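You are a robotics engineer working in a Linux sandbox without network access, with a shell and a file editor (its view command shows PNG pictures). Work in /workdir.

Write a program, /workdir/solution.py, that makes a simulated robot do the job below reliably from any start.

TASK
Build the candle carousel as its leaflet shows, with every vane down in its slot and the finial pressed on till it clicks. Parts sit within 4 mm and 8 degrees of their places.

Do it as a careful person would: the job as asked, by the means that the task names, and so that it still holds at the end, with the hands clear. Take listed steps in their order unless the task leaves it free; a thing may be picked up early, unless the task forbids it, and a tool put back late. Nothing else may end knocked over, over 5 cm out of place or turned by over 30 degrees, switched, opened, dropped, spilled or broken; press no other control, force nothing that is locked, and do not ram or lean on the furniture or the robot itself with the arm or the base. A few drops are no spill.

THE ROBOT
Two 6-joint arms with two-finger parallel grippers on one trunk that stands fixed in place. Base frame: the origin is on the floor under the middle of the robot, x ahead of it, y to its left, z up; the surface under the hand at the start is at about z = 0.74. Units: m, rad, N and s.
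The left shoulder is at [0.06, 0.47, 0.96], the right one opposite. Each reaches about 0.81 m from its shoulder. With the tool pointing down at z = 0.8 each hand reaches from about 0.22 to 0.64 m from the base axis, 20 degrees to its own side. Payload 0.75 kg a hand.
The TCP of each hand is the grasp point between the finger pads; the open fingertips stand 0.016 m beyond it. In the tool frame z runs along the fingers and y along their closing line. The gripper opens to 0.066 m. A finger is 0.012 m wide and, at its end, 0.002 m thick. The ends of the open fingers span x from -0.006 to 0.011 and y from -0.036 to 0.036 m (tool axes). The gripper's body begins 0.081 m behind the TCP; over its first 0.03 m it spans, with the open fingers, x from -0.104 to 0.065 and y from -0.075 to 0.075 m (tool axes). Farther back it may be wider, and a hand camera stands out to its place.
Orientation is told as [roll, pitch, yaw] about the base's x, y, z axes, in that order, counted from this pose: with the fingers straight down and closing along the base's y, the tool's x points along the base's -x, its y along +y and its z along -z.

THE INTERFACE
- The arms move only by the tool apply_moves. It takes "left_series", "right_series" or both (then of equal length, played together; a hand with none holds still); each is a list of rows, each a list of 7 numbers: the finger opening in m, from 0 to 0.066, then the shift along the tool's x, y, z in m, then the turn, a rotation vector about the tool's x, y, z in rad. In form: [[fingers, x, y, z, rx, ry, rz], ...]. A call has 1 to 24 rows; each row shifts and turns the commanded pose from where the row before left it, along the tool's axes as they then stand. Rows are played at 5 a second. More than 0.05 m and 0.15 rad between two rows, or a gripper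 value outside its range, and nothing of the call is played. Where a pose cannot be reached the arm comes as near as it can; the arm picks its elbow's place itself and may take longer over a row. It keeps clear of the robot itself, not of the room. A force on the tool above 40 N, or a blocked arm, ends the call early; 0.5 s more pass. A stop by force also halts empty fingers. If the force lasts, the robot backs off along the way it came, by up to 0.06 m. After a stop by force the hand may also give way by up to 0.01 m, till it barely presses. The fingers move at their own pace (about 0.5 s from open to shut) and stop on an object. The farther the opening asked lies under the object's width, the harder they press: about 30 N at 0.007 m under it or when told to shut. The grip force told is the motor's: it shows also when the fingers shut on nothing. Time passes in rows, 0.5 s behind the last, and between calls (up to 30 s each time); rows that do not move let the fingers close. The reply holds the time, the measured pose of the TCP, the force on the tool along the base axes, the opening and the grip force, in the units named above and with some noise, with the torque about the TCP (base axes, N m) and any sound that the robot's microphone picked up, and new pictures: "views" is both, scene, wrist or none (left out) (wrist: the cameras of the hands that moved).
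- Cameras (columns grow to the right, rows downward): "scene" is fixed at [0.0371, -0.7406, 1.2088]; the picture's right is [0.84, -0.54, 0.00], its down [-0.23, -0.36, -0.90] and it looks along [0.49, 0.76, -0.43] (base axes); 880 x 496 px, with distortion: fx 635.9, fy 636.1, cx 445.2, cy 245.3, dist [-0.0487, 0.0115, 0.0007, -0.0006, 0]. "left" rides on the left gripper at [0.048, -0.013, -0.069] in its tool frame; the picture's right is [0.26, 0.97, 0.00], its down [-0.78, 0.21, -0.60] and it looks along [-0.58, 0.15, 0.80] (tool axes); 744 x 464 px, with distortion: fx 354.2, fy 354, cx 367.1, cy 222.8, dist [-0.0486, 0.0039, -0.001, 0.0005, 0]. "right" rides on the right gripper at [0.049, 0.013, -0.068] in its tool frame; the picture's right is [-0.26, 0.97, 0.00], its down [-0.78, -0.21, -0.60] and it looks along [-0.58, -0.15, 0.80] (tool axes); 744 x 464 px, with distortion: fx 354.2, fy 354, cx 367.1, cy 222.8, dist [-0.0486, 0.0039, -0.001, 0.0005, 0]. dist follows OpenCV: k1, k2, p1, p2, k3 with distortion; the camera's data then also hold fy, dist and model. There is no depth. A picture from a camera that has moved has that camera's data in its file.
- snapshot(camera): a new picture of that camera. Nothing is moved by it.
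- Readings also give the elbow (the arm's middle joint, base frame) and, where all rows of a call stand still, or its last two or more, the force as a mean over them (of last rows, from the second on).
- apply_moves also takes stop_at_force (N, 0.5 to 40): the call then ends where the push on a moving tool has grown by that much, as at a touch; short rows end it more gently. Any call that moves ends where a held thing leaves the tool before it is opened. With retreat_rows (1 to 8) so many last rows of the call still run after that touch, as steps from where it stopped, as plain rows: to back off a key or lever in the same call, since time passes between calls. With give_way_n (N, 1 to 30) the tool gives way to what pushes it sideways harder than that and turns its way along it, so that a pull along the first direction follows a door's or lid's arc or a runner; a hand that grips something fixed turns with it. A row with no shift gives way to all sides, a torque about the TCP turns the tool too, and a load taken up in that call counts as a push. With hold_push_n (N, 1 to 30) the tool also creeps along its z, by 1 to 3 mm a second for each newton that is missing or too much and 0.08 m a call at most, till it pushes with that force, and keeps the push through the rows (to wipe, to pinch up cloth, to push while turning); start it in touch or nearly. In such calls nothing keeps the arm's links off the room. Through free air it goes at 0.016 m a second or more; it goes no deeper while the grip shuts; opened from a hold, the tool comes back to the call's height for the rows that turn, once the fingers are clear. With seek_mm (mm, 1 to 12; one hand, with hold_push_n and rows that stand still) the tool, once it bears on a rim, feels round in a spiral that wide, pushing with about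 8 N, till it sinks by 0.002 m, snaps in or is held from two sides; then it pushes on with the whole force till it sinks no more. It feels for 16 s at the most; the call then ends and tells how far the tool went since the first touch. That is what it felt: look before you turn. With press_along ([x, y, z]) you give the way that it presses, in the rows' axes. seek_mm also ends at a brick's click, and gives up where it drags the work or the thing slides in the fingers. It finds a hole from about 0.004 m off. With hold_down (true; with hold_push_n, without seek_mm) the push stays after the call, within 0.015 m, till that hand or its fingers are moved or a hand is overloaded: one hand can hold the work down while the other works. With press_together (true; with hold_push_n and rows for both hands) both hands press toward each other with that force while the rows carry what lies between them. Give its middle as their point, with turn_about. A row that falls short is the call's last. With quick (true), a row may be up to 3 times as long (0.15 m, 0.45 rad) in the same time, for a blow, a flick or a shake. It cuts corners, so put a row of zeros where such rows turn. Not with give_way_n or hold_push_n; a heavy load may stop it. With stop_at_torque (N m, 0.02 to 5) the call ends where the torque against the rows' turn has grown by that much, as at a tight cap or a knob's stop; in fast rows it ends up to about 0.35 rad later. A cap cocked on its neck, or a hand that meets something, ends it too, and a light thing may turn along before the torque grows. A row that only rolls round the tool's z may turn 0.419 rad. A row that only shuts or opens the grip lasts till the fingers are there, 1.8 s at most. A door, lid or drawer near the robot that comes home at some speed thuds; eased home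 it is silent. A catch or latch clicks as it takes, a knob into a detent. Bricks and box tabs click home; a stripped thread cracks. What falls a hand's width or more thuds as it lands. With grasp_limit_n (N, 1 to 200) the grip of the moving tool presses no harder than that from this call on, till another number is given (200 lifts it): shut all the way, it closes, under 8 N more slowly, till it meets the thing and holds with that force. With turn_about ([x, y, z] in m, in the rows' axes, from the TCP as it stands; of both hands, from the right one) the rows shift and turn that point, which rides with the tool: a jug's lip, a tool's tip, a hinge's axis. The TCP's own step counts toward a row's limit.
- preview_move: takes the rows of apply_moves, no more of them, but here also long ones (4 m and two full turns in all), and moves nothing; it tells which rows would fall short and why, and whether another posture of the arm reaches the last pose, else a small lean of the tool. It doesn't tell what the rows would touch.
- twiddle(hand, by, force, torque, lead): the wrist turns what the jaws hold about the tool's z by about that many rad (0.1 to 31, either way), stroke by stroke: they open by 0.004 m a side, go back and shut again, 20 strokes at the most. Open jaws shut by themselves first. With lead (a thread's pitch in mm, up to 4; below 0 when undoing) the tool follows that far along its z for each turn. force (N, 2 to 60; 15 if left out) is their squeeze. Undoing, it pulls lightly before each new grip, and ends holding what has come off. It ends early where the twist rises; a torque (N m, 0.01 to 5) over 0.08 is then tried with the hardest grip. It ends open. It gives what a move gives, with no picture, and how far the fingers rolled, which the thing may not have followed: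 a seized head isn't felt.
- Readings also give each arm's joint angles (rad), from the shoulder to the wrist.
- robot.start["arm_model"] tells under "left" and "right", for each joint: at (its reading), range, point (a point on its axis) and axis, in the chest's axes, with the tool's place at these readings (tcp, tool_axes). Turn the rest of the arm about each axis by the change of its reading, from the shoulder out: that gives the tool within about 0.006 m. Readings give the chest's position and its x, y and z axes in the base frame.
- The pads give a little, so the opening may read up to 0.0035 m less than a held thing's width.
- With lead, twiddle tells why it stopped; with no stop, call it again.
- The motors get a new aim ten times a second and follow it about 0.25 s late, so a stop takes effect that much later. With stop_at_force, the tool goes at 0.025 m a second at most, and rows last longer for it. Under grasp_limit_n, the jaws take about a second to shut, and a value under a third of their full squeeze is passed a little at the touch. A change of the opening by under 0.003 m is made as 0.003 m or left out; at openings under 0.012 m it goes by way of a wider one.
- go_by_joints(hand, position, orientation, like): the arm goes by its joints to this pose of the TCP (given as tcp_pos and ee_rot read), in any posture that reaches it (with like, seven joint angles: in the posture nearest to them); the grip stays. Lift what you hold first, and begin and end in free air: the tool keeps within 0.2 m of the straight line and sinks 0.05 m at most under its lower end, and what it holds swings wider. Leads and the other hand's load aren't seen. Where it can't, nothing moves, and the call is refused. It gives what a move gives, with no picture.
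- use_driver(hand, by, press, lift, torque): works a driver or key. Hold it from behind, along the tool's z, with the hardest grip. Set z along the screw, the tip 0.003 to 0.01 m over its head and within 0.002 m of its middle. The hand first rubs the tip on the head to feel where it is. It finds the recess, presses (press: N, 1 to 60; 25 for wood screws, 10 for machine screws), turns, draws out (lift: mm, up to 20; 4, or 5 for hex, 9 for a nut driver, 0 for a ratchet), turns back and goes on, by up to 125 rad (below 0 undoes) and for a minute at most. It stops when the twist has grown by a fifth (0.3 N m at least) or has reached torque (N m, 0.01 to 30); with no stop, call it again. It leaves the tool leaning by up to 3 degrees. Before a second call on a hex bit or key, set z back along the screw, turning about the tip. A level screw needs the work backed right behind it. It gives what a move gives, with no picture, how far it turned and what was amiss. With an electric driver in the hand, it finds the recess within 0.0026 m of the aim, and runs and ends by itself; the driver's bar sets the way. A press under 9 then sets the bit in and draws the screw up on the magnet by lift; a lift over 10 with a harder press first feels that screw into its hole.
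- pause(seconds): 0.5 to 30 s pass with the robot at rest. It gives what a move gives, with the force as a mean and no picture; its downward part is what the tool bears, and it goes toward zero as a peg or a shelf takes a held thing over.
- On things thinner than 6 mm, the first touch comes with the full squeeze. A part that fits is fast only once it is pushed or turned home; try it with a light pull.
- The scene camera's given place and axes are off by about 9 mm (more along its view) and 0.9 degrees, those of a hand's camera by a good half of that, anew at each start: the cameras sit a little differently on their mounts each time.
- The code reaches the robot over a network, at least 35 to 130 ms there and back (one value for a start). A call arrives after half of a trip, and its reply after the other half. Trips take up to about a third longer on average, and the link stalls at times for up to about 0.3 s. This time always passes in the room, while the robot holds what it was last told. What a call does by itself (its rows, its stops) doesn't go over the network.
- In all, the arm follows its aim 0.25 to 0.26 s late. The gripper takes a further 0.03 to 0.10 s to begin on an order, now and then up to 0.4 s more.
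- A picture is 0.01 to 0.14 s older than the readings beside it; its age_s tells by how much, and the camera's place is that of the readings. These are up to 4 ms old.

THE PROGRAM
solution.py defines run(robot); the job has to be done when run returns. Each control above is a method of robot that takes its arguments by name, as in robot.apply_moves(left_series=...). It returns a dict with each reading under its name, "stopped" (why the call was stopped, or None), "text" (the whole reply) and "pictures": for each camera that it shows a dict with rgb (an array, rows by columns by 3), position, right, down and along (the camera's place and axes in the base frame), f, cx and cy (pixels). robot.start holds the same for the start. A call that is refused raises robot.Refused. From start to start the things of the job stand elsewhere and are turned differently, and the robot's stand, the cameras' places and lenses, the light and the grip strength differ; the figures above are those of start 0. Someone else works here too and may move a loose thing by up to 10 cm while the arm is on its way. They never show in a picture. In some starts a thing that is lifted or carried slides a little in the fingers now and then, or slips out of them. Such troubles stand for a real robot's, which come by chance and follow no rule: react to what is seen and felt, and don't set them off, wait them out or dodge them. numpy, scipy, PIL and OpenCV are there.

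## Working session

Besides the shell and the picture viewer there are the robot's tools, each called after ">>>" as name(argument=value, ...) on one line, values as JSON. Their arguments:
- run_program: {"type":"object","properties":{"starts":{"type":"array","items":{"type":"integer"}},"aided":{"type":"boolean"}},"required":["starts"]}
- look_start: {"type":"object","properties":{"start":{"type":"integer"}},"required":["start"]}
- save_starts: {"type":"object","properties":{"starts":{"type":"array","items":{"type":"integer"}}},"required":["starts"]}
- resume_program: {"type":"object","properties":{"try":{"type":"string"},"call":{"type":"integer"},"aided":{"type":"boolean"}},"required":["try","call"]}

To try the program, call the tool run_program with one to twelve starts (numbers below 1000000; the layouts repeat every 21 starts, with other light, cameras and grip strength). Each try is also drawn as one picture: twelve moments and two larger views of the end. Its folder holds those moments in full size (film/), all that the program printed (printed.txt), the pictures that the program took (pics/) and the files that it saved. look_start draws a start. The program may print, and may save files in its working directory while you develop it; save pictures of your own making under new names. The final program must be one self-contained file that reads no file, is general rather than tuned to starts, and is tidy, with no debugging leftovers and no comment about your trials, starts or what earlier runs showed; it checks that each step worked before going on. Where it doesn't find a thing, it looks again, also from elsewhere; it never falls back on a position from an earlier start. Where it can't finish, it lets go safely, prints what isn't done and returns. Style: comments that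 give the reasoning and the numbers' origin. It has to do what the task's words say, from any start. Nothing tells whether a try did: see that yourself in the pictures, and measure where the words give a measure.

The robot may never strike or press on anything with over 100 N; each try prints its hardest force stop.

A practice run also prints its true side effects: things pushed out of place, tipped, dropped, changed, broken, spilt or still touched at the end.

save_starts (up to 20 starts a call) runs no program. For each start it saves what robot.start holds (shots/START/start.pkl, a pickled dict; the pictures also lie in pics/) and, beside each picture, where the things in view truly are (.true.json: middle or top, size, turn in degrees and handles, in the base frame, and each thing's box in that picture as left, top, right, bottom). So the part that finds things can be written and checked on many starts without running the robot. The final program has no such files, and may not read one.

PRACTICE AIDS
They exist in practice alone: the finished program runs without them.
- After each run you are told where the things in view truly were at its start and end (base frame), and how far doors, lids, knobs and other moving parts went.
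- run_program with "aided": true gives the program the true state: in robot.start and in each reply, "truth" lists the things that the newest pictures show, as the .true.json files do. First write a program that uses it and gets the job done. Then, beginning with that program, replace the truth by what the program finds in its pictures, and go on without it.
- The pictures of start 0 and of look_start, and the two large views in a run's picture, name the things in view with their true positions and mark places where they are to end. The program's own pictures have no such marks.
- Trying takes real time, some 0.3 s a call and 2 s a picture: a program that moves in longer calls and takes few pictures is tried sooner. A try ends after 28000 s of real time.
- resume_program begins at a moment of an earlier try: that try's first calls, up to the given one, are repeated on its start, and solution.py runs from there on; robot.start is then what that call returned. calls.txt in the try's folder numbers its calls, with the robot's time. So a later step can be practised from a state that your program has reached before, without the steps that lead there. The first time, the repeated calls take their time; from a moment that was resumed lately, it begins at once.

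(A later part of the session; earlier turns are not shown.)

```bash
cd /workdir && cat src/60_rig.py
```

```text
# ---------------------------------------------------------------------------------------------
# Driving the soft arms
# ---------------------------------------------------------------------------------------------

OPEN = .066
JOINT_SIGNS = {'left': np.array([-1, 1, 1, -1, 1, -1]), 'right': np.ones(6)}


def read_joints(reply, hand):
    """The joint angles; the TCP's place, which is read more finely, sharpens them."""
    q = np.delete(reply[hand + '_joint angles'], 2) * JOINT_SIGNS[hand]
    T, told, J = forward(hand, q), read_pose(reply, hand), jacobian(hand, q)
    weighted = J.T / np.array([.1 * MM] * 3 + [.0012] * 3) ** 2
    return q + np.linalg.solve(weighted @ J + np.eye(6) / .0005 ** 2,
                               weighted @ np.r_[told[:3, 3] - T[:3, 3], rotvec(told @ inv(T))])


def gravity_levers(hand, q):
    """Roughly the torque (kg m) with which the arm's own weight turns each joint."""
    frames = link_frames(hand, q)
    levers = np.zeros(6)
    for last, mass, place in ((1, .8, (.02, 0, .2)), (2, .8, (0, 0, .15)), (5, 1., (-.02, 0, .09))):
        centre = apply(frames[last], np.array(place))
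        for j in range(last + 1):
            levers[j] -= mass * cross(frames[j][:3, JOINT_AXES[j]], centre - frames[j][:3, 3])[2]
    return levers


class Arm:
    """Book-keeping for one arm. Joint angles are as read; `aim` is what the motors were told.

    Friction holds each joint until its aim is some way ahead of it. That lead is the sag under
    the arm's weight plus or minus the play, and a joint lands off it by the scatter. The
    figures come from step responses; what they miss is learnt as the arm moves."""

    SAG = np.array([0, -.030, -.009, -.03, -.05, 0])
    PLAY = np.array([.003, .0106, .0055, .002, .0035, .004])
    PLAY_BY_LOAD = np.array([0, .0105, 0, 0, 0, 0])
    SCATTER = np.array([.0009, .002, .0025, .003, .0025, .0035])
    STIFFNESS = np.array([43, 265, 227, 78, 37, 10.])   # N m for each radian of lead

    def __init__(self, hand, calibration):
        self.hand, self.calibration = hand, calibration
        self.grip, self.stance, self.gain = OPEN, None, np.ones(3)
        self.aim, self.command, self.aim_known = None, None, False
        self.learnt = {1: np.zeros(6), -1: np.zeros(6)}

    @property
    def offsets(self):
        return self.calibration.offsets[self.hand]

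    def lead(self, q, way=0):
        """How far ahead the aim must be to move each joint up (1), down (-1) or hold it (0)."""
        load = gravity_levers(self.hand, q)
        return (self.SAG * load + way * (self.PLAY + self.PLAY_BY_LOAD * abs(load))
                + (1 + way) / 2 * self.learnt[1] + (1 - way) / 2 * self.learnt[-1])

    def take_aim(self, aim, known):
        self.aim, self.command, self.aim_known = aim, forward(self.hand, aim), known

    def rows(self, aims):
        """The rows that lead from the present aim through the given ones."""
        rows = []
        for aim in aims:
            step = between(self.command, forward(self.hand, aim))
            parts = int(max(norm(step[:3]) / .045, norm(step[3:]) / .135)) + 1
            for T in forward(self.hand, np.linspace(self.aim, aim, parts + 1)[1:]):
                # Rows are rounded on their way. Each makes up for the last, or the errors would add up.
                step = between(self.command, T)
                step = np.r_[step[:3].round(4), step[3:].round(3)]
                rows.append([float(self.grip)] + step.tolist())
                self.command = self.command @ twist(step)
            self.aim = np.array(aim)
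        return rows

    def aims(self, path):
        """Aims that make the joints run along a path, and the way that each has gone last."""
        aims, way, turned_at = [], np.zeros(6), self.stance.q
        for q, ahead in zip(path, np.vstack([path[1:], path[-1:]])):
            # A joint is driven once it has a noticeable way to go, here or in the next row.
            driven = abs(ahead - turned_at) > .0004
            way = np.where(driven, np.sign(ahead - turned_at), way)
            turned_at = np.where(driven, q, turned_at)
            aims.append(np.where(way, q + self.lead(q, way), self.aim))
        return aims, way

    def smoothed(self, aims, way):
        """The robot renews its motors' aims only once they are 1 mm or 9 mrad off, and then with a
        jerk. Short steps keep the jerks small, and a quiver of the last joint keeps them coming."""
        steps = np.vstack([np.linspace(a, b, int(abs(b - a).max() / .004) + 2)[1:] for a, b in zip([self.aim] + aims, aims)])
        steps[:-1, 5] += .012 * way * (-1) ** np.arange(len(steps) - 1, 0, -1)
        return steps


class Trouble(Exception):
    """Something didn't go as planned; the step is taken up again from what is seen then."""


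class Rig:
    """Both arms and their cameras, in the calibrated frame."""

    def __init__(self, robot):
        self.robot, self.calibration = robot, Calibration()
        self.arms = {hand: Arm(hand, self.calibration) for hand in HANDS}
        self.note(robot.start)
        for arm in self.arms.values():
            arm.take_aim(arm.stance.q + arm.lead(arm.stance.q), False)

    def note(self, reply):
        self.reply = reply
        for hand, arm in self.arms.items():
            q = read_joints(reply, hand)
            arm.stance = Stance(hand, q, reply[hand + '_opening'], self.calibration.tool(hand, q))

    @property
    def stances(self):
        return {hand: arm.stance for hand, arm in self.arms.items()}

    def tool(self, hand):
        return self.arms[hand].stance.T

    def joints(self, hand):
        return self.arms[hand].stance.q + self.calibration.offsets[hand]

    def fix_aim(self, hand):
        """Rows only change the aim; where it isn't known, this sets it to hold the arm as it is."""
        arm = self.arms[hand]
        if not arm.aim_known:
            aim = arm.stance.q + arm.lead(arm.stance.q)
            T = forward(hand, aim)
            angles = Rotation.from_matrix((T @ POINTING_DOWN)[:3, :3]).as_euler('xyz')
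            try:
                self.note(self.robot.go_by_joints(hand=hand, position=T[:3, 3].tolist(), orientation=angles.tolist(),
                                                  like=list(self.reply[hand + '_joint angles'])))
                arm.take_aim(aim, not self.reply['stopped'])
            except self.robot.Refused:
                pass

    def play(self, aims, **options):
        """Send aims to one hand or both; it is a trouble if they don't run to their end."""
        rows = {hand: self.arms[hand].rows(aims[hand]) for hand in aims}
        count = max(map(len, rows.values()))
        rows = {h: r + [[float(self.arms[h].grip)] + [0.] * 6] * (count - len(r)) for h, r in rows.items()}
        for k in range(0, count, 24):
            self.note(self.robot.apply_moves(**{h + '_series': r[k:k + 24] for h, r in rows.items()}, **options))
            short = [line for line in self.reply['text'].splitlines() if 'short' in line or 'reach' in line]
            if self.reply['stopped'] or short:
                # The robot then goes on from where it has got to.
                for hand in rows:
                    self.arms[hand].take_aim(self.arms[hand].stance.q, False)
                raise Trouble(self.reply['stopped'] or short[0])

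    def follow(self, paths, learn=True, fine=False):
        """Run along paths of true joint angles; then take the lead off, or the joints creep on."""
        aims, ways, ends = {}, {}, {}
        for hand, path in paths.items():
            arm, path = self.arms[hand], path - self.calibration.offsets[hand]
            (aims[hand], ways[hand]), ends[hand] = arm.aims(path), path[-1]
            aims[hand] += [aims[hand][-1], np.where(ways[hand], path[-1] + arm.lead(path[-1]), arm.aim)]
            if fine:
                aims[hand] = arm.smoothed(aims[hand], ways[hand][5] or 1)
        self.play(aims)
        for hand in paths if learn else ():
            arm = self.arms[hand]
            for way, learnt in arm.learnt.items():
                learnt += (ways[hand] == way) * .2 * np.clip(ends[hand] - arm.stance.q, -.005, .005)

    def straight(self, hand, goal, step, **options):
        """Move the tool along a straight line, in steps that shorten towards its end."""
        start = self.tool(hand)
        way = between(start, goal)
        count = max(norm(way[:3]), .15 * norm(way[3:])) / step
        path = inverse(hand, blend(start, goal, np.sin(np.linspace(0, np.pi / 2, int(1.5 * count) + 3)[1:])))
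        if abs(np.diff(np.vstack([self.joints(hand), path]), axis=0)).max() > .7:
            raise Trouble('the arm cannot follow a straight line here')
        self.follow({hand: path}, **options)

    def arc(self, hand, point):
        """How a point on the tool moves for each radian of the shoulder."""
        return jacobian(hand, self.joints(hand), apply(self.tool(hand), point))[:3, 1]

    def settle(self, hand, goal, point, within, tries, height=1., lever=.012):
        """Correct the last millimetres till a point on the tool is at its place; gives what is left.

        Each correction drives only those joints that gain more than their own scatter costs.
        Errors along the shoulder's arc count by the factor `height`, turns by `lever`."""
        arm = self.arms[hand]
        for attempt in range(tries + 1):
            T, arc = self.tool(hand), unit(self.arc(hand, point))
            scale = np.diag([1, 1, 1, lever, lever, lever])
            scale[:3, :3] -= (1 - height) * np.outer(arc, arc)
            error = scale @ np.r_[apply(goal, point) - apply(T, point), rotvec(goal @ inv(T))]
            if norm(error) < within or attempt == tries:
                return norm(error)
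            J = scale @ jacobian(hand, self.joints(hand), apply(T, point))
            chosen = np.array(list(itertools.product((0, 1), repeat=6)))[1:]
            Jc = J * chosen[:, None]
            steps = np.linalg.solve(Jc.transpose(0, 2, 1) @ Jc + 1e-4 * np.eye(6), (error @ Jc)[..., None])[..., 0]
            costs = norm(error - steps @ J.T) ** 2 + .7 * (norm(Jc * arm.SCATTER) ** 2).sum(1)
            self.follow({hand: self.joints(hand) + np.outer((.5, 1), steps[costs.argmin()])}, fine=True)

    def sink(self, hand, point, depth, **options):
        """Lower a point on the tool by the shoulder alone, so that no other joint's scatter comes in."""
        fractions = np.linspace(0, 1, int(abs(depth) / (1.5 * MM)) + 3)[1:]
        turns = np.outer(fractions, np.eye(6)[1] * -depth / self.arc(hand, point)[2])
        self.follow({hand: self.joints(hand) + turns}, fine=True, **options)

    def press(self, hand, goal, point, force):
        """Push a point on the tool straight down. An aim that simply lay below it would push the soft
        arm sideways too; so each joint is given the lead that makes its own share of the force."""
        arm, q = self.arms[hand], inverse(hand, goal)
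        J = jacobian(hand, q, apply(goal, point))
        way = -np.sign(np.linalg.inv(J)[:, 2]) * (force > 0)
        aim = q - arm.offsets + arm.lead(q, way) - force * J[2] / arm.STIFFNESS
        self.play({hand: list(np.linspace(arm.aim, aim, 8)[1:]) + [aim] * 3})

    def fingers(self, hand, opening, **options):
        arm = self.arms[hand]
        arm.grip = float(np.clip(opening, 0, OPEN))
        self.play({hand: [arm.aim] * 2}, **options)
        return arm.stance.opening

    def look(self, *hands):
        return [self.view(hand, self.robot.snapshot(camera=hand)['pictures'][hand]) for hand in hands]

    def view(self, hand, picture):
        view = View(picture, hand, self.stances, self.calibration.eyes, self.arms[hand].gain)
        self.arms[hand].gain = view.gain
        return view
```

```bash
cd /workdir && cat src/85_watch.py src/87_hands.py
```

```text
# ---------------------------------------------------------------------------------------------
# Keeping track of the room
# ---------------------------------------------------------------------------------------------

# Postures of the left arm that show the table from many sides with every joint at varied angles,
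# which the calibration needs; the hand stays 0.2 m above the table. The right arm mirrors them.
SURVEY = np.array([
    [-.92, -.09, 1.85, .46, 1.55, 1.01], [.3, .07, 1.84, -.74, 1.56, .5], [-.29, .08, 1.67, .13, 1.08, 2.19],
    [-.41, .46, 1.01, -.18, 1.57, 2.26], [-.8, .47, 1.21, .7, 1.21, 2.07], [-.78, .31, 1.3, -.08, 1.36, 2.62],
    [.09, .09, 1.82, -.76, 1.06, -1.62], [-.81, -.49, 2.4, .64, .59, -2.2], [-.9, .09, 1.66, .05, .87, -1.07]])
# In these orders the arms are never in each other's way.
SURVEYS = {'left': SURVEY, 'right': SURVEY[[0, 8, 4, 7, 6, 2, 5, 3, 1]] * (-1, 1, 1, -1, 1, -1)}
# The part of the table that the arms can work on, a little above its top.
GROUND = np.stack(grid(np.linspace(.2, .78, 20), np.linspace(-.52, .52, 35), [TABLE + .02]), -1)


def upright(T):
    return pose(swing(T[:3, 2], EZ) @ T[:3, :3], T[:3, 3])


def lay_to_rest(body):
    """Put right what pictures leave open: no part stands on its tip, and what nearly stands, stands."""
    name, up = body.kind.name, body.T[2, 2]
    if name == 'beam' and abs(body.T[2, 0]) > .8:
        return
    if name == 'beam':
        body.T = body.T @ turned(5, 1, 180 * (up < 0))[0]
    elif up < -.9 and not body.kind.fold:
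        body.T = body.T @ body.kind.likes[1]
    if body.T[2, 2] > np.cos((20 if name == 'beam' and abs(body.T[2, 1]) < .03 else 9) * DEG) and name != 'vane':
        middle = shift(body.shape.middle)
        body.T = upright(body.T @ middle) @ inv(middle)


class Watch:
    """The rig, and what it knows of the things around it."""

    def __init__(self, robot):
        self.rig, self.things, self.around, self.doubtful = Rig(robot), [], [], []
        self.arms, self.mounted, self.lost, self.base, self.mat = self.rig.arms, {}, [], None, None

    def load(self, hand):
        return next((body for body in self.things if body.hand == hand), None)

    def all_of(self, name):
        return [body for body in self.things if body.kind.name == name]

    def loose(self, name):
        return [body for body in self.all_of(name) if body not in self.mounted]

    def solids(self, without=None, arms=(), wary=True):
        """Everything that stands in the room, and the given arms with what they hold."""
        placed = [(body.shape, body.pose(self.rig.stances))
                  for body in self.things + self.lost + self.around + wary * self.doubtful
                  if body is not without and body.hand in (None, *arms)]
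        for hand in arms:
            placed += [part[:2] for part in arm_parts(hand, self.rig.joints(hand), self.arms[hand].stance.opening)]
        return Solids(placed)

    def go(self, hand, goal, insist=True):
        """Take an arm to a posture, round whatever is in its way; tells whether there was a way."""
        start, arm = self.rig.joints(hand), self.arms[hand]
        if travel(start, goal) < 3 * MM:
            return True
        for caution in (1, .6, .35, .15) if insist else (1,):
            way = find_way(arm, start, goal, self.solids(arms=[OTHER[hand]]), arm.stance.opening, self.load(hand), caution)
            if way:
                self.rig.fix_aim(hand)
                self.rig.follow({hand: paced(start, *way)})
                return True
        if insist:
            raise Trouble('there is no clear way for the %s arm' % hand)
        return False

    def go_home(self, hand):
        if travel(self.rig.joints(hand), HOME[hand]) > .03:
            self.go(hand, HOME[hand])

    def vantage(self, hand, P, distance, seen_from=(), coming=()):
        """A posture from which a hand's camera sees most of the points P, from a new side; it
        leaves room for the shapes that are `coming`. None if there is no such posture."""
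        arm, n, point = self.arms[hand], 6000, P.mean(0)
        azimuth, rise = DICE.uniform(-np.pi, np.pi, n), DICE.uniform(15, 80, n) * DEG
        far = distance * DICE.uniform(.9, 1.9, n)
        # The points are put a little above the picture's middle, clear of the camera's own fingers.
        eyes = (shift(point) @ turn(2, azimuth) @ turn(1, rise + np.pi / 2) @ shift(-np.outer(far, EZ))
                @ turn(2, DICE.uniform(-np.pi, np.pi, n)) @ turn(0, -.15))
        q = inverse(hand, eyes @ inv(self.rig.calibration.eyes[hand]))
        costs = awkwardness(arm, q) + 2 * far / distance + .7 * travel(q, self.rig.joints(hand))
        for eye in seen_from:
            apart = angle_between(eyes[:, :3, 3] - point, eye - point)
            costs += 4 * (1 - np.sin(apart)) ** 2 / len(seen_from) ** .5
        solids = Solids(self.solids(arms=[OTHER[hand]]).placed + list(coming))
        order = np.argsort(costs)[:min(250, (costs < NEVER).sum())]
        order = order[solids.least_gap(arm_parts(hand, q[order], arm.stance.opening, self.load(hand))) >= ROOMY][:30]
        screens = [(shape, T, 0.) for shape, T in solids.placed[:len(solids.placed) - len(coming)]]
        for k in order:
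            costs[k] += 6 * (1 - unhidden(P, eyes[k, :3, 3], screens).mean())
        return q[order[costs[order].argmin()]] if len(order) else None

    def survey(self):
        """Look round with both arms, calibrate them and find the kit."""
        rig = self.rig
        views = [rig.view(hand, rig.robot.start['pictures'][hand]) for hand in HANDS]
        for k in range(len(SURVEY) + 1):
            ends = {hand: (rig.joints(hand), np.vstack([SURVEYS[hand], HOME[hand]])[k]) for hand in HANDS}
            count = int(max(max(travel(a, b) / .033, abs(b - a).sum() / .12) for a, b in ends.values())) + 4
            along = .5 - .5 * np.cos(np.linspace(0, np.pi, count + 1)[1:, None])
            rig.follow({hand: a + (b - a) * along for hand, (a, b) in ends.items()})
            views += rig.look(*HANDS * (k < len(SURVEY)))
        rig.calibration.adjust(views, feature_tracks(views))
        rig.note(rig.reply)
        self.detect(views, GROUND, .62)
        if not self.all_of('base'):
            raise Trouble('the base is not to be seen')
        self.base = self.all_of('base')[0]
        self.base.T = pose(turn(2, wrap(heading(self.base.T[:3, 0]), np.pi)), self.base.T[:3, 3])
        self.mounted[self.base], self.mat = None, find_mat(views, self.base)
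        self.around, self.doubtful = surroundings(*self.mat, rig.calibration.cloud)
        self.search(views)
        # The posts come on pegs, which stay behind.
        self.around += [block((-.005, .005), (-.005, .005), (0, .016), post.T) for post in self.all_of('post') if post.T[2, 2] > .99]

    def missing(self):
        return [name for name, kind in KINDS.items() if len(self.all_of(name)) < kind.count]

    def detect(self, views, P, least):
        """Add what is missing of the kit, as far as the views show it over the points P."""
        volume = Volume(views, (*P.min(0)[:2] - .03, TABLE - .009), (*P.max(0)[:2] + .03, .9))
        for body in self.things:
            if body.hand is None:
                volume.explain(body)
        for name in self.missing():
            kind, standing = KINDS[name], [body for body in self.things if body.hand is None]
            tapers = np.array([body.T[:3, 3] for body in self.loose('taper')])
            if name == 'taper rack' and len(tapers) == 4 and self.all_of('base'):
                # It is much hidden, but lies along the tapers that stand in it.
                along = np.linalg.svd(tapers - tapers.mean(0))[2][0]
                T = pose(turn(2, heading(along) + np.pi / 2), np.r_[tapers.mean(0)[:2], self.all_of('base')[0].T[2, 3]])
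                found = [refine(views, kind, [T], standing, 2 * MM)]
                volume.explain(found[0])
            else:
                found = find(volume, views, kind, kind.count - len(self.all_of(name)), standing, least)
            for body in found:
                lay_to_rest(body)
            self.things += found

    def forget(self, body):
        """A part is not where it was thought to be. Till it is found, the arms keep clear of that place."""
        self.lost.append(Body(body.shape, body.pose(self.rig.stances)))
        self.things.remove(body)
        self.mounted.pop(body, None)
        for rider in [rider for rider, support in self.mounted.items() if support is body]:
            self.forget(rider)

    def look_round(self, P, views, times=3):
        """Add to the views till they show nearly all of the points P so many times, from near."""
        def shown(view):
            eye = view.T[:3, 3]
            screens = view.grippers() + [(body.shape, body.pose(view.stances), 0.) for body in self.things if not body.hand]
            return view.contains(view.project(P), 20) & (norm(P - eye) < .38) & unhidden(P, eye, screens)

        near, lack = norm(P[:, None] - P) < .1, np.full(len(P), float(times)) - sum(map(shown, views))
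        while (need := near @ np.maximum(lack, 0)).max() > .3 * near.sum(1).max():
            patch = near[need.argmax()]
            middle = P[patch].mean(0)
            eyes = [view.T[:3, 3] for view in best_views(views, middle, times)]
            # What no camera gets to see is given up after a few tries.
            lack[patch] -= .5
            for hand in sorted(HANDS, key=lambda hand: norm(SHOULDER[hand] - middle) + .3 * bool(self.load(hand))):
                q = self.vantage(hand, P[patch], .19, eyes)
                if q is not None and self.go(hand, q, insist=False):
                    views += self.rig.look(hand)
                    lack -= shown(views[-1]) * np.where(patch, .5, 1)
                    break

    def search(self, views):
        """Look for what is missing: where it was lost, then farther and farther round."""
        for radius, times, least in ((.13, 4, .7), (.26, 3, .68), (99, 4, .58)):
            away = norm(GROUND[:, None, :2] - np.reshape([body.middle[:2] for body in self.lost], (-1, 2))).min(1, initial=9)
            P = GROUND[away < radius]
            if len(P) and self.missing():
                self.look_round(P, views, times)
                self.recheck(views)
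                self.detect(views, GROUND[away < radius + .06], least)
        self.lost = []

    def recheck(self, views):
        """Put right the loose parts that the views show, and forget those that are not there."""
        for body in [body for body in self.things if not (body in self.mounted or body.hand or body.kind.fixed)]:
            seen = refine(views, body.kind, [body.T], [other for other in self.things if other is not body], 2.5 * MM)
            if seen.points > 80 and seen.match > .62:
                body.T = seen.T
                lay_to_rest(body)
            elif seen.points > 120 and seen.match < .45:
                self.forget(body)

    def measure(self, views, spreads, hand, reach=8):
        """Fit bodies for the use of one arm as it stands; what is mounted on them moves along."""
        before = {body: body.T for body in spreads}
        # The platter spins freely, and its trees show better than it does how far it has turned.
        riders = [(tree, body) for tree, body in self.mounted.items()
                  if tree.kind.name == 'tree' and body in spreads and tree not in spreads]
        poses = fit(views, spreads, self.things, reach, self.arms[hand].stance, riders)
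        for body, T in before.items():
            if not body.kind.fold:
                # A round part's turn about its axis means nothing, and must not make a hand turn.
                body.T = pose(swing(T[:3, 2], body.T[:3, 2]) @ T[:3, :3], body.T[:3, 3])
            self.move_riders(body, body.T @ inv(T), spreads)
        return poses

    def move_riders(self, body, move, but=()):
        for rider, support in self.mounted.items():
            if support is body and rider not in but:
                rider.T = move @ rider.T
                self.move_riders(rider, move, but)
# ---------------------------------------------------------------------------------------------
# Taking, passing and putting down parts
# ---------------------------------------------------------------------------------------------

def in_hand(body, slide, swivel):
    """How far a held part may be off: the pads centre and align it, but it may slide and swivel."""
    return carried_over(np.array([slide, .6 * MM, slide, .04, swivel, .04]), inv(body.T) @ shift(PADS))


# Slides (m) and swivels (rad) between the pads that are too large for one fit to follow.
SLIDES = shift(PADS) @ twist([np.eye(6)[k] * size * sign for k, size in ((0, .005), (2, .005), (4, .16))
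                              for sign in (1, -1, 2, -2)]) @ shift(-PADS)


class Hands(Watch):
    """What the hands do with a part, each time with a check that it worked."""

    def holds(self, hand):
        return self.arms[hand].stance.opening > .4 * MM

    def grip_of(self, part):
        # The pads give by about 1.2 mm.
        return Grips.of(inv(part.T), self.arms[part.hand].stance.opening + 1.2 * MM)

    def shut_on(self, hand, part, grip):
        width = self.rig.fingers(hand, 0)
        if not (self.holds(hand) and -5 * MM < width - grip.width[0] < 4 * MM):
            self.let_go(hand, max(grip.opening[0], width + 6 * MM))
            raise Trouble('the fingers did not get the %s' % part.kind.name)

    def let_go(self, hand, opening):
        self.rig.fingers(hand, opening)
        self.rig.straight(hand, self.rig.tool(hand) @ shift(-BACK_OFF * EZ), 5 * MM, learn=False)

    def track(self, views, part, slide, swivel, hand=None, others=None, wide=False):
        """Measure how a part lies in its hand, along with other bodies; gives the fitted poses."""
        hand, before = hand or part.hand, part.match

        def measured():
            return self.measure(views, {part: in_hand(part, slide, swivel), **(others or {})}, hand, 10)

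        if not self.holds(part.hand):
            raise Trouble('the %s has slipped out' % part.kind.name)
        poses = measured()
        for _ in range(3 * (wide or part.match < .85 * before)):
            trials = [Body(part.shape, move @ part.T, part.hand) for move in [np.eye(4), *SLIDES]]
            for trial in trials:
                fit(views, {trial: in_hand(trial, 2 * MM, .08)}, [body for body in self.things if body is not part],
                    6, self.arms[hand].stance)
            best = max(trials, key=lambda trial: trial.merit)
            if best.merit < trials[0].merit + .04:
                break
            part.T = best.T
            poses = measured()
        if part.match < .45:
            raise Trouble('the %s does not lie in the hand as expected' % part.kind.name)
        return poses

    def pick(self, part, hand, grip, T):
        """Take a loose part in a grip, with the tool at about T; False if it lies too far from there."""
        rig, arm, planned = self.rig, self.arms[hand], part.T
        self.go_home(OTHER[hand])
        rig.fingers(hand, grip.opening[0])
        # It looks from some way off first, in case the part has been moved, and again from near.
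        stops = inverse(hand, shift(np.outer((.05, .025, 0), EZ)) @ T @ shift(-np.outer((2, 1.6, 1), BACK_OFF * EZ)))
        fit_for_use = ((awkwardness(arm, stops) < NEVER) & (abs(stops - stops[2]).max(1) < 1)
                       & (self.solids().least_gap(arm_parts(hand, stops, grip.opening[0])) > 12 * MM))
        views = []
        for q in [*stops[:2][fit_for_use[:2]][:1], stops[2]]:
            self.go(hand, q)
            views += rig.look(hand)
            spread = part.kind.spread(2.5 * MM)
            spread[3:5] = np.minimum(spread[3:5], .02 if part.T[2, 2] > .9999 else 1)
            self.measure(views, {part: spread}, hand, 12)
            self.measure(views[-1:], {part: spread / 8}, hand, 4)
            if part.points > 30 and part.match < .55:
                self.forget(part)
                raise Trouble('the %s is not where it was' % part.kind.name)
        goal = part.T @ inv(planned) @ T
        if norm(between(T, goal) * (1, 1, 1, .03, .03, .03)) > 8 * MM:
            return False
        if norm(between(rig.tool(hand), goal)[:2]) > 2.5 * MM:
            rig.straight(hand, goal @ shift(-BACK_OFF * EZ), 4 * MM)
        rig.straight(hand, goal, 5 * MM)
        rig.settle(hand, goal, PADS, 1 * MM, 4)
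        try:
            self.shut_on(hand, part, grip)
        except Trouble:
            self.forget(part)
            raise
        part.T, part.hand, self.rest = inv(grip.G[0]) @ grip.open_at[0] @ inv(rig.tool(hand)) @ part.T, hand, part.T
        rig.straight(hand, shift(LIFT * EZ) @ rig.tool(hand), 5 * MM, learn=False)
        self.track(rig.look(hand), part, 2 * MM, .12, wide=True)
        return True

    def hand_over(self, part, T, held, taken):
        """Pass a part from the grip `held`, with that hand's tool at T, into the grip `taken`."""
        rig, giver, taker = self.rig, part.hand, OTHER[part.hand]
        self.go_home(taker)
        self.go(giver, inverse(giver, T))
        rig.fingers(taker, taken.opening[0])
        self.go(taker, inverse(taker, rig.tool(giver) @ part.T @ taken.G[0] @ shift(-BACK_OFF * EZ)))
        poses = self.track(rig.look(*HANDS), part, 1.5 * MM, .06, taker, wide=True)
        if pair_costs(self.grip_of(part), taken)[0] >= NEVER:
            raise Trouble('the %s has slid in the fingers' % part.kind.name)
        there = poses[self.arms[giver].stance] @ part.T
        rig.straight(taker, there @ taken.G[0], 5 * MM)
        rig.settle(taker, there @ taken.G[0], PADS, .7 * MM, 5)
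        there = inv(rig.tool(taker)) @ there
        self.shut_on(taker, part, taken)
        part.T, part.hand = there, taker
        self.let_go(giver, held.opening[0])
        self.track(rig.look(*HANDS), part, 2 * MM, .12, wide=True)

    def put_down(self, part):
        """Set a held part down on a free place of the mat: upright, as it lay, or else anyhow."""
        rig, hand, held, (mat, deep, wide), n = self.rig, part.hand, self.grip_of(part), self.mat, 150
        self.go_home(OTHER[hand])
        others = Solids((body.shape, body.T) for body in self.things if not body.hand)
        pointing_down = tool_turn(0, DICE.uniform(.2, 1, n), DICE.uniform(-np.pi, np.pi, n)) @ part.T
        for turned_so in (np.eye(4), self.rest, pointing_down):
            T = pose(turn(2, DICE.uniform(-np.pi, np.pi, n)) @ turned_so, np.zeros(3))
            T = T @ shift(-part.shape.middle)
            T[:, :3, 3] += apply(mat, DICE.uniform(-1, 1, (n, 3)) * (deep - .06, wide - .06, 0))
            T[:, 2, 3] += mat[2, 3] - apply(T, part.shape.corners)[..., 2].min(1)
            T = T[(others.gap(part.shape, T, .04) >= .04)
                  & (self.solids(part).gap(part.shape, shift(.012 * EZ) @ T) > 8 * MM)][:40]
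            if len(T):
                grips, (T,) = holding(self.solids(part), self.arms[hand], part.kind, held, T, LIFT)
                if grips.cost[0] < NEVER:
                    break
        else:
            raise Trouble('there is no place to put the %s down' % part.kind.name)
        self.go(hand, inverse(hand, shift(LIFT * EZ) @ T))
        rig.straight(hand, shift(-2 * MM * EZ) @ T, 3 * MM, learn=False)
        part.T, part.hand = rig.tool(hand) @ part.T, None
        self.forget(part)
        self.let_go(hand, held.opening[0])
```

```bash
cd /workdir && cat src/50_fit.py src/55_find.py src/56_kinds.py src/35_parts.py
```

```text
# ---------------------------------------------------------------------------------------------
# Fitting known shapes to the edges in pictures
# ---------------------------------------------------------------------------------------------

class Body:
    """A shape and its pose: in the room, or in the tool frame of the hand that holds it."""

    def __init__(self, shape, T, hand=None, kind=None):
        self.shape, self.T, self.hand, self.kind = shape, T, hand, kind
        self.match = self.merit = self.points = 0.

    @property
    def middle(self):
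        return apply(self.T, self.shape.middle)

    def pose(self, stances):
        return self.T if self.hand is None else stances[self.hand].T @ self.T


def sample(image, uv):
    """Bilinear values of an image at any array of pixel positions."""
    flat = uv.reshape(-1, 2).astype(np.float32)
    rows = np.concatenate([flat, np.zeros((-len(flat) % 1024 or 1024 * (not len(flat)), 2), np.float32)])
    values = cv2.remap(image, rows.reshape(-1, 1024, 2), None, cv2.INTER_LINEAR, borderMode=cv2.BORDER_REPLICATE)
    return values.reshape((-1,) + image.shape[2:])[:len(flat)].reshape(uv.shape[:-1] + image.shape[2:])


def unhidden(P, eye, placed):
    """Which points the eye sees past the placed shapes, given as (shape, pose, margin)."""
    seen = np.ones(len(P), bool)
    if len(P):
        rays = P - eye
        towards = unit(rays.mean(0))
        cone, depth = angle_between(rays, towards).max(), norm(rays).max()
        for shape, T, margin in placed:
            middle = apply(T, shape.middle) - eye
            radius = shape.radius + max(margin, 0)
            if norm(middle) > radius and (norm(middle) - radius > depth or
                                          angle_between(middle, towards) > cone + np.arcsin(radius / norm(middle))):
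                continue
            back = inv(T)
            seen[seen] = ~shape.hides(apply(back, P[seen]), apply(back, eye), margin)
    return seen


class Outline:
    """The edges of a placed shape that a view shows, as points with their normals in the picture."""

    def __init__(self, view, camera, shape, T, screens=(), spacing=3.):
        eye = camera[:3, 3]
        P, along, out, colour, border = shape.outline(apply(inv(T), eye))
        to_camera = inv(camera) @ T
        C = apply(to_camera, P)
        uv = view.pixels(C)
        run = view.pixels(apply(to_camera, P + .1 * MM * along)) - uv
        normal = unit(run[:, ::-1] * [1, -1])
        normal *= np.sign(((view.pixels(apply(to_camera, P + .1 * MM * out)) - uv) * normal).sum(1) + 1e-12)[:, None]
        # Points lie about 1.5 mm apart on the shape; thin them out to the spacing in pixels.
        share = np.minimum(15 * norm(run) / spacing, 1) * view.contains(uv, 4) * (C[:, 2] > .01)
        keep = np.nonzero(np.diff(np.floor(np.cumsum(np.r_[.5, share]))) > 0)[0]
        keep = keep[unhidden(apply(T, P[keep]), eye, [(shape, T, -.12 * MM)])]
        self.in_picture = len(keep)
        keep = keep[unhidden(apply(T, P[keep]), eye, screens)]
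        self.P, self.uv, self.normal = P[keep], uv[keep], normal[keep]
        self.colour, self.border = colour[keep].astype(int), border[keep]

    def search(self, view, reach):
        """The three most likely edges across each point, within so many pixels."""
        s = np.arange(-2 * reach - 4, 2 * reach + 5) / 2
        line = self.uv[:, None] + s[:, None] * self.normal[:, None]
        side = self.normal[:, None, ::-1] * [1, -1]
        profile = np.mean([sample(view.smooth, line + k * side) for k in (-1, 0, 1)], 0)
        slope = norm(profile[:, 4:-2] - profile[:, 2:-4])
        before, peak, after = slope[:, :-2], slope[:, 1:-1], slope[:, 2:]
        weight = ((peak >= before) & (peak > after)) * np.maximum(peak - 2.5, 0) / (peak + 10)
        place = s[4:-4] + .25 * (after - before) / np.maximum(2 * peak - before - after, 1e-3)
        # A border has the shape's colour on its inner side, and mostly another one outside.
        alike = likeness(profile, self.colour[:, None])
        inside, outside = alike[:, :-8], alike[:, 8:]
        weight *= np.where(self.border[:, None], (.15 + .85 * inside) * (1 - .5 * outside),
                           .05 + .45 * np.maximum(inside, outside))
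        best = np.argsort(-weight, 1)[:, :3]
        self.offsets, self.weights = np.take_along_axis(place, best, 1), np.take_along_axis(weight, best, 1)


def fit(views, spreads, scenery=(), reach=6, anchor=None, riders=()):
    """Move bodies onto their edges in the views.

    `spreads` tells for each body how far off it may be, along and about its own axes (or gives
    the covariance). `riders` are pairs of a further body and the one that it helps to place;
    those in `scenery` only hide things. The arms are allowed the calibration's rest, except for
    the stance `anchor`: the result then holds for that arm as it stands. Each body gets `points`,
    the number of border points looked for, `match`, the share of them found, and `merit`, which
    also counts inner edges. Gives the fitted poses of bodies and stances."""
    leaders = {body: body for body in spreads} | dict(riders)
    bodies = list(leaders)
    stances = list(dict.fromkeys(v.stances[h] for v in views for h in [v.hand] + [b.hand for b in bodies] if h))
    slot = {item: slice(6 * k, 6 * k + 6) for k, item in enumerate([*spreads, *stances])}
    pairs = list(itertools.product(views, bodies))
    # Between the two arms more is left than between two stances of one.
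    rests = [Calibration.REST * (1 if anchor is None else 0 if s is anchor else 1.5 if s.hand == anchor.hand else 5)
             for s in stances]
    # Blur and glare make a thing look a little fatter or thinner; that is one more unknown for each view.
    spread = np.concatenate([np.zeros(6 * len(spreads))] + rests + [np.full(len(pairs), .25)]) + 1e-7
    x, prior = np.zeros(len(spread)), np.diag(spread ** -2)
    for body, given in spreads.items():
        prior[slot[body], slot[body]] = np.linalg.inv(np.diag(given ** 2 + 1e-14) if given.ndim == 1 else given)

    def poses():
        moves = twist(x[:6 * len(slot)].reshape(-1, 6))
        T = {item: item.T @ move for item, move in zip(slot, moves)}
        return T | {rider: T[leader] @ inv(leader.T) @ rider.T for rider, leader in riders}

    def placed(view, body, T):
        if body.hand is None:
            return T.get(body, body.T)
        holder = view.stances[body.hand]
        return T.get(holder, holder.T) @ T.get(body, body.T)

    rounds = [(reach, (reach / 1.5, reach / 2, reach / 3))] * (reach > 4) + [(4, (2.5, 1.8, 1.3)), (2, (1., .8, .7, .7))]
    for reach, widths in rounds:
        T, outlines = poses(), []
        for view, body in pairs:
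            screens = view.grippers() + [(b.shape, placed(view, b, T), .4 * MM)
                                         for b in dict.fromkeys(bodies + list(scenery)) if b is not body]
            outline = Outline(view, T[view.stances[view.hand]] @ view.eyes[view.hand], body.shape,
                              placed(view, body, T), screens)
            outline.search(view, reach)
            outlines.append(outline)
        for width in widths:
            T, H, g = poses(), prior, prior @ x
            for k, ((view, body), outline) in enumerate(zip(pairs, outlines), 6 * len(slot)):
                if not len(outline.P):
                    continue
                own = view.stances[view.hand]
                camera, at = T[own] @ view.eyes[view.hand], placed(view, body, T)
                P = apply(at, outline.P)
                C = apply(inv(camera), P)
                moved = ((view.pixels(C) - outline.uv) * outline.normal).sum(1) + x[k] * outline.border
                miss = moved[:, None] - outline.offsets
                likely = outline.weights * np.exp(-.5 * (miss / width) ** 2)
                outline.found = (outline.weights * (abs(miss) < 1.2)).max(1)
                share = likely / (likely.sum(1, keepdims=True) + .06)
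                weight = share.sum(1)
                miss = (share * miss).sum(1) / np.maximum(weight, 1e-9)
                pull = np.stack([((view.pixels(C + 1e-6 * e) - view.pixels(C)) * outline.normal).sum(1)
                                 for e in np.eye(3)], 1) * 1e6 @ camera[:3, :3].T
                J = np.zeros((len(P), len(x)))
                J[:, k] = outline.border
                movers = [(leaders[body], placed(view, leaders[body], T), 1), (own, T[own], -1)]
                if body.hand:
                    movers.append((view.stances[body.hand], T[view.stances[body.hand]], 1))
                for item, F, sign in movers:
                    J[:, slot[item]] += sign * np.c_[pull @ F[:3, :3], cross(P - F[:3, 3], pull) @ F[:3, :3]]
                weighted = J.T * weight / width ** 2
                H, g = H + weighted @ J, g + weighted @ miss
            x -= np.linalg.solve(H, g)
    T = poses()
    for body in bodies:
        found, border = np.hstack([np.zeros((2, 0))] + [[np.minimum(o.found / .22, 1), o.border]
                                                        for (_, b), o in zip(pairs, outlines) if b is body and len(o.P)])
        body.points, body.match = border.sum(), found @ border / max(border.sum(), 1)
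        body.merit = body.match + .15 * np.log(1 + found.sum())
    for body in spreads:
        body.T = T[body]
    return T
# ---------------------------------------------------------------------------------------------
# Finding things: colours of several views meet in a volume, shapes are searched for in it, and
# the edges in the pictures decide
# ---------------------------------------------------------------------------------------------

TABLE = .74
DICE = np.random.default_rng(0)


class Kind:
    """A sort of thing. It is the same after 1 / `fold` of a turn about its z axis (0: after any
    turn); `likes` are the moves that colours alone may not tell apart."""

    def __init__(self, name, shape, count, fold, likes=(), fixed=False):
        self.name, self.shape, self.count, self.fold, self.fixed = name, shape, count, fold, fixed
        self.likes, self.turns = [np.eye(4), *likes], turn(2, np.linspace(0, 2 * np.pi, fold or 48, False))
        # Probes want a colour just inside the shape, and not 6 mm outside. White is the table's too.
        colours, areas = np.unique(shape.skin[shape.skin[:, 6] != WHITE, 6], return_counts=True)
        rows = []
        for colour, share in zip(colours, areas ** .5 / (areas ** .5).sum()):
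            skin = shape.skin[shape.skin[:, 6] == colour]
            for depth, worth, count in ((-1 * MM, 1, 48), (6 * MM, -.7, 32)):
                P = skin[:, :3] + depth * skin[:, 3:6]
                P = P[shape.distance(P) > depth - 1 * MM]
                P = P[spread_out(P, int(count * share) + 4)]
                rows.append(np.c_[P, np.full((len(P), 2), (colour, worth * share / len(P)))])
        rows = np.vstack(rows)
        self.probes, self.colours, self.worths = rows[:, :3], rows[:, 3].astype(int), rows[:, 4]

    def spread(self, distance):
        """The spread of a pose whose points may all be off by about that distance."""
        squares = ((self.shape.corners - self.shape.middle) ** 2).mean(0)
        turns = np.minimum(distance / np.sqrt(squares.sum() - squares), .3)
        return np.r_[distance, distance, distance, turns * ((.02, .02, 1) if self.fixed else 1)]


class Volume:
    """How well each cell of a box in the room agrees with each colour in the views."""

    STEP = 3 * MM

    def __init__(self, views, low, high):
        self.low, self.size = np.array(low), np.ceil((np.array(high) - low) / self.STEP).astype(int)
        self.agree = np.zeros((BLUE, *self.size), np.uint8)
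        charts = [self.chart(view) for view in views]
        for layer in range(1, self.size[0] - 1, 8):
            cells = np.stack(grid(np.arange(layer, min(layer + 8, self.size[0] - 1)),
                                  *[np.arange(1, n - 1) for n in self.size[1:]]), -1)
            votes = np.zeros((len(cells), len(COLOURS)), np.int16)
            for view, chart in zip(views, charts):
                uv = view.project(self.low + self.STEP * cells)
                i = np.nonzero(view.contains(uv))[0]
                votes[i] += chart[(uv[i, 1] / 2 + .25).astype(int), (uv[i, 0] / 2 + .25).astype(int)]
                # Where mat or table show through in most views, there is nothing.
                alive = votes @ np.where(np.isin(COLOURS, (BLUE, WHITE)), 1, -1) < 1.8 * 255
                cells, votes = cells[alive], votes[alive]
            # Another thing's colour tells less against a cell than mat or table: it may only hide it.
            against = (votes @ np.where(np.isin(COLOURS, (BLUE, WHITE)), 2, 1))[:, None] - votes + 1.5 * 255
            self.agree[(slice(None), *cells.T)] = (255. * votes / (votes + against)).T[:BLUE]
        # No part of the kit but the base makes a patch that is 8 cm wide.
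        for colour in (RED, ORANGE, GREEN, CREAM, BRASS):
            patch = ndimage.grey_dilation(ndimage.grey_opening(self.agree[colour, :, :, :10].max(2), 27), 5)
            self.agree[colour] -= np.minimum(self.agree[colour], patch[..., None])

    @staticmethod
    def chart(view):
        """The chance of each colour at half the picture's size; none where a gripper is."""
        chart = COLOUR_TABLE[colour_index(view.smooth)]
        chart = cv2.resize(chart, None, fx=.5, fy=.5, interpolation=cv2.INTER_AREA)
        rows, columns = (np.arange(n // 8) * 8 + 3.5 for n in view.size[::-1])
        eye = view.T[:3, 3]
        free = unhidden(eye + .6 * view.rays(np.stack(grid(rows, columns)[::-1], -1)), eye, view.grippers())
        free = ndimage.binary_erosion(free.reshape(len(rows), -1), border_value=1)
        return chart * cv2.resize(free.astype(np.uint8), chart.shape[1::-1], interpolation=cv2.INTER_NEAREST)[..., None]

    def cells(self, P):
        index = np.clip(((P - self.low) / self.STEP + .5).astype(int), 0, self.size - 1)
        return tuple(np.moveaxis(index, -1, 0))

    def explain(self, body):
        """Clear the cells that a found thing accounts for, and those that it screens from above."""
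        P = apply(body.T, body.shape.corners)
        low, high = self.cells(P.min(0) - 12 * MM), self.cells(P.max(0) + 6 * MM)
        cells = np.stack(grid(*[np.arange(a, b + 1) for a, b in zip(low, high)]), -1)
        P, back = self.low + self.STEP * cells, inv(body.T)
        cells = cells[np.minimum(*[body.shape.distance(apply(back, P + h * EZ)) for h in (0, 5 * MM)]) < 4 * MM]
        for colour in np.unique(body.shape.skin[:, 6]).astype(int):
            self.agree[(colour, *cells.T)] //= 4

    def score(self, kind, T):
        P = apply(T, kind.probes)
        # Things rest on the table, or on something low.
        afloat = np.maximum(P[:, kind.worths > 0, 2].min(1) - TABLE - .03, 0)
        return self.agree[(kind.colours, *self.cells(P))] @ kind.worths / 255 - 15 * afloat

    def climb(self, kind, T, steps, stride):
        """Improve each of the poses by random steps; gives them with their scores, best first."""
        T, value, middle = T.copy(), self.score(kind, T), shift(kind.shape.middle)
        scale = kind.spread(stride)
        for _ in range(steps):
            move = DICE.normal(size=(len(T), 6)) * (DICE.random((len(T), 6)) < .5) * scale
            new = T @ middle @ twist(move) @ inv(middle)
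            gained = self.score(kind, new)
            T[gained >= value], value = new[gained >= value], np.maximum(gained, value)
        return T[np.argsort(-value)], np.sort(value)[::-1]

    def seeds(self, kind):
        """Random poses that put a probe on a cell of its colour; large patches get few of them."""
        pairs = [np.zeros((0, 6))]
        for colour in np.unique(kind.colours):
            hot = self.low + self.STEP * np.argwhere(self.agree[colour, :, :, :24] > 90)
            if len(hot):
                _, place, crowd = np.unique((hot[:, :2] // .04) @ [1, 1000], return_inverse=True, return_counts=True)
                chance, n = 1 / (crowd[place] + 150), 16000 // len(set(kind.colours))
                probes = kind.probes[(kind.colours == colour) & (kind.worths > 0)]
                pairs.append(np.c_[DICE.choice(hot, n, p=chance / chance.sum()), DICE.choice(probes, n)])
        pairs = np.vstack(pairs)
        R = turn(2, DICE.uniform(-np.pi, np.pi, len(pairs)))
        if len(pairs) and not kind.fixed:
            R[::3, :3, :3], R[1::3, :3, :3] = (Rotation.random(len(R[k::3]), DICE).as_matrix() for k in (0, 1))
        return shift(pairs[:, :3]) @ R @ shift(-pairs[:, 3:])

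    def propose(self, kind, count, avoid):
        """For so many places, the poses in which the kind's probes meet their colours best."""
        T = self.seeds(kind)
        if not len(T):
            return []
        for steps, stride, each, most in ((0, 0, 14, 900), (14, 5 * MM, 5, 300), (25, 3 * MM, 2, 90), (40, 1.5 * MM, 1, 60)):
            T, value = self.climb(kind, T, steps, stride)
            middles = apply(T, kind.shape.middle[None])[:, 0]
            place = (middles[:, :2] // max(.025, kind.shape.radius / 2)) @ [1, 1000]
            order = np.argsort(place, kind='stable')
            keep = np.sort(order[np.arange(len(T)) - np.searchsorted(place[order], place[order]) < each])[:most]
            T, value, middles = T[keep], value[keep], middles[keep]
        places, taken = [], list(avoid)
        for best in T[value > .12]:
            body = Body(kind.shape, best)
            if len(places) < count and all(overlap(body, other, 7 * MM) < .4 for other in taken):
                taken.append(body)
                likes = [self.climb(kind, np.array([best @ like] * 6), 25, 1.5 * MM) for like in kind.likes]
                likes.sort(key=lambda like: -like[1][0])
                places.append([poses[0] for poses, values in likes[:4] if values[0] > .7 * likes[0][1][0]])
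        return places


def best_views(views, point, count):
    """The nearest views that show a point past the grippers."""
    def shows(view):
        return (view.contains(view.project(point), 15)
                and unhidden(point[None], view.T[:3, 3], view.grippers())[0])

    return list(itertools.islice(filter(shows, sorted(views, key=lambda v: norm(v.T[:3, 3] - point))), count))


def refine(views, kind, poses, scenery, off=4 * MM):
    """The body, started from each of the poses in turn, that the edges bear out best."""
    near = best_views(views, apply(poses[0], kind.shape.middle), 6)

    def settled(T):
        body = Body(kind.shape, T, kind=kind)
        for _ in range(3 * (len(near) > 1)):
            before = body.match
            fit(near, {body: kind.spread(off)}, scenery, reach=8)
            if body.match < max(.3, before + .04):
                break
        if apply(body.T, kind.shape.corners)[:, 2].min() < TABLE - 6 * MM:
            body.match, body.merit = body.match / 2, body.merit / 2
        return body

    best = max(map(settled, poses), key=lambda body: body.merit)
    if .45 < best.match < .85:
        best = max([best] + [settled(best.T @ like) for like in kind.likes[1:]], key=lambda body: body.merit)
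    return best


def overlap(a, b, margin=1.5 * MM):
    """The share of a's surface that lies in b, or within the margin of it."""
    if norm(a.middle - b.middle) > a.shape.radius + b.shape.radius:
        return 0.
    return (b.shape.distance(apply(inv(b.T) @ a.T, a.shape.skin[::5, :3])) < margin).mean()


def find(volume, views, kind, count, known, least):
    """Up to `count` things of a kind that are not among the known ones, the clearest first."""
    found, tried = [], []
    for needed in np.maximum((.8, .7, .66, .58), least):
        if len(found) < count:
            settled = [b for b in known if b.kind is kind] + [b for b in tried if not .35 < b.match < .7]
            new = [refine(views, kind, poses, known + found) for poses in volume.propose(kind, count - len(found) + 1, settled)]
            tried += new
        for body in sorted(tried, key=lambda body: -body.match):
            if body.match > needed and len(found) < count and all(overlap(body, b) < .35 for b in known + found):
                found.append(body)
                volume.explain(body)
    return found
def turned(height, axis, *degrees, x=0.):
    """Turns about an axis through a point at that height (mm) in a part."""
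    centre = shift([x * MM, 0, height * MM])
    return list(centre @ turn(axis, np.array(degrees) * DEG) @ inv(centre))


KINDS = {kind.name: kind for kind in (
    Kind('base', BASE, 1, 2, turned(0, 2, 90), fixed=True),
    Kind('post', POST, 2, 0, turned(70, 0, 180)),
    Kind('taper', TAPER, 4, 0, turned(36, 0, 180)),
    Kind('taper rack', TAPER_RACK, 1, 2, fixed=True),
    Kind('vane rack', VANE_RACK, 2, 2, fixed=True),
    Kind('platter', PLATTER, 1, 3, turned(0, 2, 30, 60, 90)),
    Kind('hub', HUB, 1, 6, turned(11, 2, 30) + turned(11, 0, 180)),
    Kind('beam', BEAM, 1, 2, turned(5, 1, 90)),
    Kind('tree', TREE, 3, 0, turned(28, 0, 180)),
    Kind('finial', FINIAL, 1, 0, turned(22, 0, 180)),
    Kind('vane', VANE, 6, 1, turned(11.9, 0, -56, 60, 124, 180) + turned(5, 2, 180, x=41) + turned(11.9, 1, 180, x=41)))}
# ---------------------------------------------------------------------------------------------
# The kit and the gripper, in millimetres as measured in calibrated pictures. A part's z axis
# points up when it is mounted, and its origin is the middle of the face that it rests on then.
# ---------------------------------------------------------------------------------------------

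def peg(radius, foot, top, at=(0, 0, 0), colour=CREAM):
    return Turned(colour, [(0, foot), (radius, foot), (radius, top - 2.1), (radius - 1.35, top), (0, top)], at, 1.2)


def slot_rim(T):
    return apply(T, np.array([[-4.9, -2.3, 0], [4.9, -2.3, 0], [4.9, 2.3, 0], [-4.9, 2.3, 0]]))


POST_PLACES = circle(82, 16, n=2, start=90 * DEG)
CUP_PLACES = circle(84, 18, n=4, start=45 * DEG)
TREE_PLACES = circle(36, 5, n=3)
SLOT_PLACES = turn(2, np.arange(6) * 60 * DEG) @ shift([17, 0, 22])

BASE = Shape(
    Turned(WALNUT, [(0, 0), (105.9, 0), (105.9, 12), (101.9, 16), (0, 16)], step=2),
    Turned(BRASS, [(0, 16), (8, 16), (8, 19), (0, 19)]), peg(2.8, 19, 42, colour=STEEL),
    *[peg(4.05, 16, 32, (x, y, 0)) for x, y, _ in POST_PLACES],
    *[Turned(BRASS, [(0, 16), (15, 16), (15, 18), (9.6, 18), (9.6, 30), (6.7, 30), (6.7, 18)], (x, y, 0))
      for x, y, _ in CUP_PLACES])
PLATTER = Shape(
    Turned(WHITE, [(3, 5), (3, 0), (54, 0), (54, 5), (0, 5)]),
    Turned(ORANGE, [(0, 5), (9, 5), (9, 33.3), (4, 39.4), (0, 39.4)]),
    Turned(STEEL, [(0, 39.4), (3, 39.4), (3, 162), (1, 165), (0, 165)]),
    *[peg(2.95, 5, 15.2, (x, y, 0)) for x, y, _ in TREE_PLACES])
TREE = Shape(
    Turned(ORANGE, [(3.2, 8), (3.2, 0), (8.4, 0), (8.4, 12), (0, 12)]),
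    Turned(GREEN, [(0, 12), (13, 12), (13, 20.8), (7.5, 27.9), (10.4, 27.9), (5, 39.9), (7.4, 39.9), (.6, 56), (0, 56)]))
POST = Shape(Turned(ORANGE, [
    (4.3, 10), (4.3, 0), (12, 0), (12, 17), (7, 23.7), (9.4, 33.3), (7.5, 49.6), (7.5, 99.8), (9.5, 110), (7, 117),
    (10, 121), (10, 125), (3.9, 125), (3.9, 137.1), (1.9, 140), (0, 140)]))
BEAM = Shape(
    Solid(WALNUT, box((-11, 11), (-95, 95), (0, 10))),
    *[Hole(WALNUT, circle(4.6, 10, (0, y))) for y in (-82, 0, 82)],
    *[Hole(WALNUT, circle(4.6, 0, (0, y))[::-1], -EZ) for y in (-82, 0, 82)])
TAPER = Shape(Turned(RED, [(0, 0), (6.4, 0), (6.4, 64), (2, 72), (0, 72)]))
HUB = Shape(
    Solid(RED, np.vstack([circle(31.2, z, n=6, start=30 * DEG) for z in (0, 22)])), peg(3, 22, 30),
    *[Hole(RED, slot_rim(T)) for T in SLOT_PLACES])
BLADE = shift([0, 0, 11.9]) @ turn(0, 28 * DEG)
BLADE_OUTLINE = np.array([(11.2, 4.9), (71, 18.2), (75.6, 16.8), (85, 5.8), (86.7, 2)])
VANE = Shape(
    Solid(CREAM, box((-4.5, 13.7), (-3.1, 3.1), (0, 17.7))),
    Solid(CREAM, np.vstack([box((-4.65, 4.65), (-2.05, 2.05), (0, -11.5)), box((-3.5, 3.5), (-1, 1), (-13.1,))])),
    Solid(CREAM, apply(BLADE, np.vstack([box((x,), (-w, w), (-1.1, 1.1)) for x, w in BLADE_OUTLINE]))))
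FINIAL = Shape(Turned(BRASS, [
    (3.3, 8), (3.3, 0), (7.1, 0), (7.1, 9), (5.2, 20), (9.1, 25.5), (9.1, 34.4), (3.3, 39.4), (.4, 48.2), (0, 48.2)],
    step=1.2))
VANE_RACK = Shape(Solid(ORANGE, box((-12, 12), (-90, 90), (0, 16)), 2))
TAPER_RACK = Shape(Solid(ORANGE, box((-15, 15), (-95, 95), (0, 14)), 2))

# One finger when shut. Its inner face leans away from the tip by 0.1 mm for each mm.
FINGER_TIP = box((-2, 8), (0, 1.5), (16,))
FINGER_MIDDLE = box((-19, 16.9), (4.7, 22.1), (-30,))
FINGER_ROOT = np.vstack([box((-28, 30), (6, 29), (-52,)), box((-23, 23), (5, 30), (-74,))])
FINGERS = [Shape(Solid(BLACK, np.vstack([FINGER_TIP, FINGER_MIDDLE]) * [1, side, 1]),
                 Solid(BLACK, np.vstack([FINGER_MIDDLE, FINGER_ROOT]) * [1, side, 1], 3)) for side in (1, -1)]
# Rail, motor, bracket, its case, wrist; the hand camera comes last, as it doesn't hide its own view.
PALM_BOXES = [((-39, 26), (-77, 77), (-100, -72)), ((-42, 20), (-46, 46), (-138, -100)),
              ((-70, -42), (-24, 24), (-138, -114)), ((-118, -70), (-26, 26), (-139, -92)),
              ((-27, 27), (-27, 27), (-228, -138)), ((26, 66), (-30, 30), (-94, -64))]
PALM = Shape(*[Solid(BLACK, box(*b), 4) for b in PALM_BOXES], feelers=512)
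# Upper arm and forearm, in the frames after the second and third joint.
LINKS = {1: Shape(Solid(BLACK, box((-25, 80), (-45, 45), (170, 325)), 8), feelers=128),
         2: Shape(Solid(BLACK, box((-25, 25), (-35, 35), (-25, 290)), 8), feelers=128)}


def finger_poses(T, opening):
    return [(finger, T @ shift(np.multiply.outer(opening, side / 2 * EY))) for finger, side in zip(FINGERS, (1, -1))]
```

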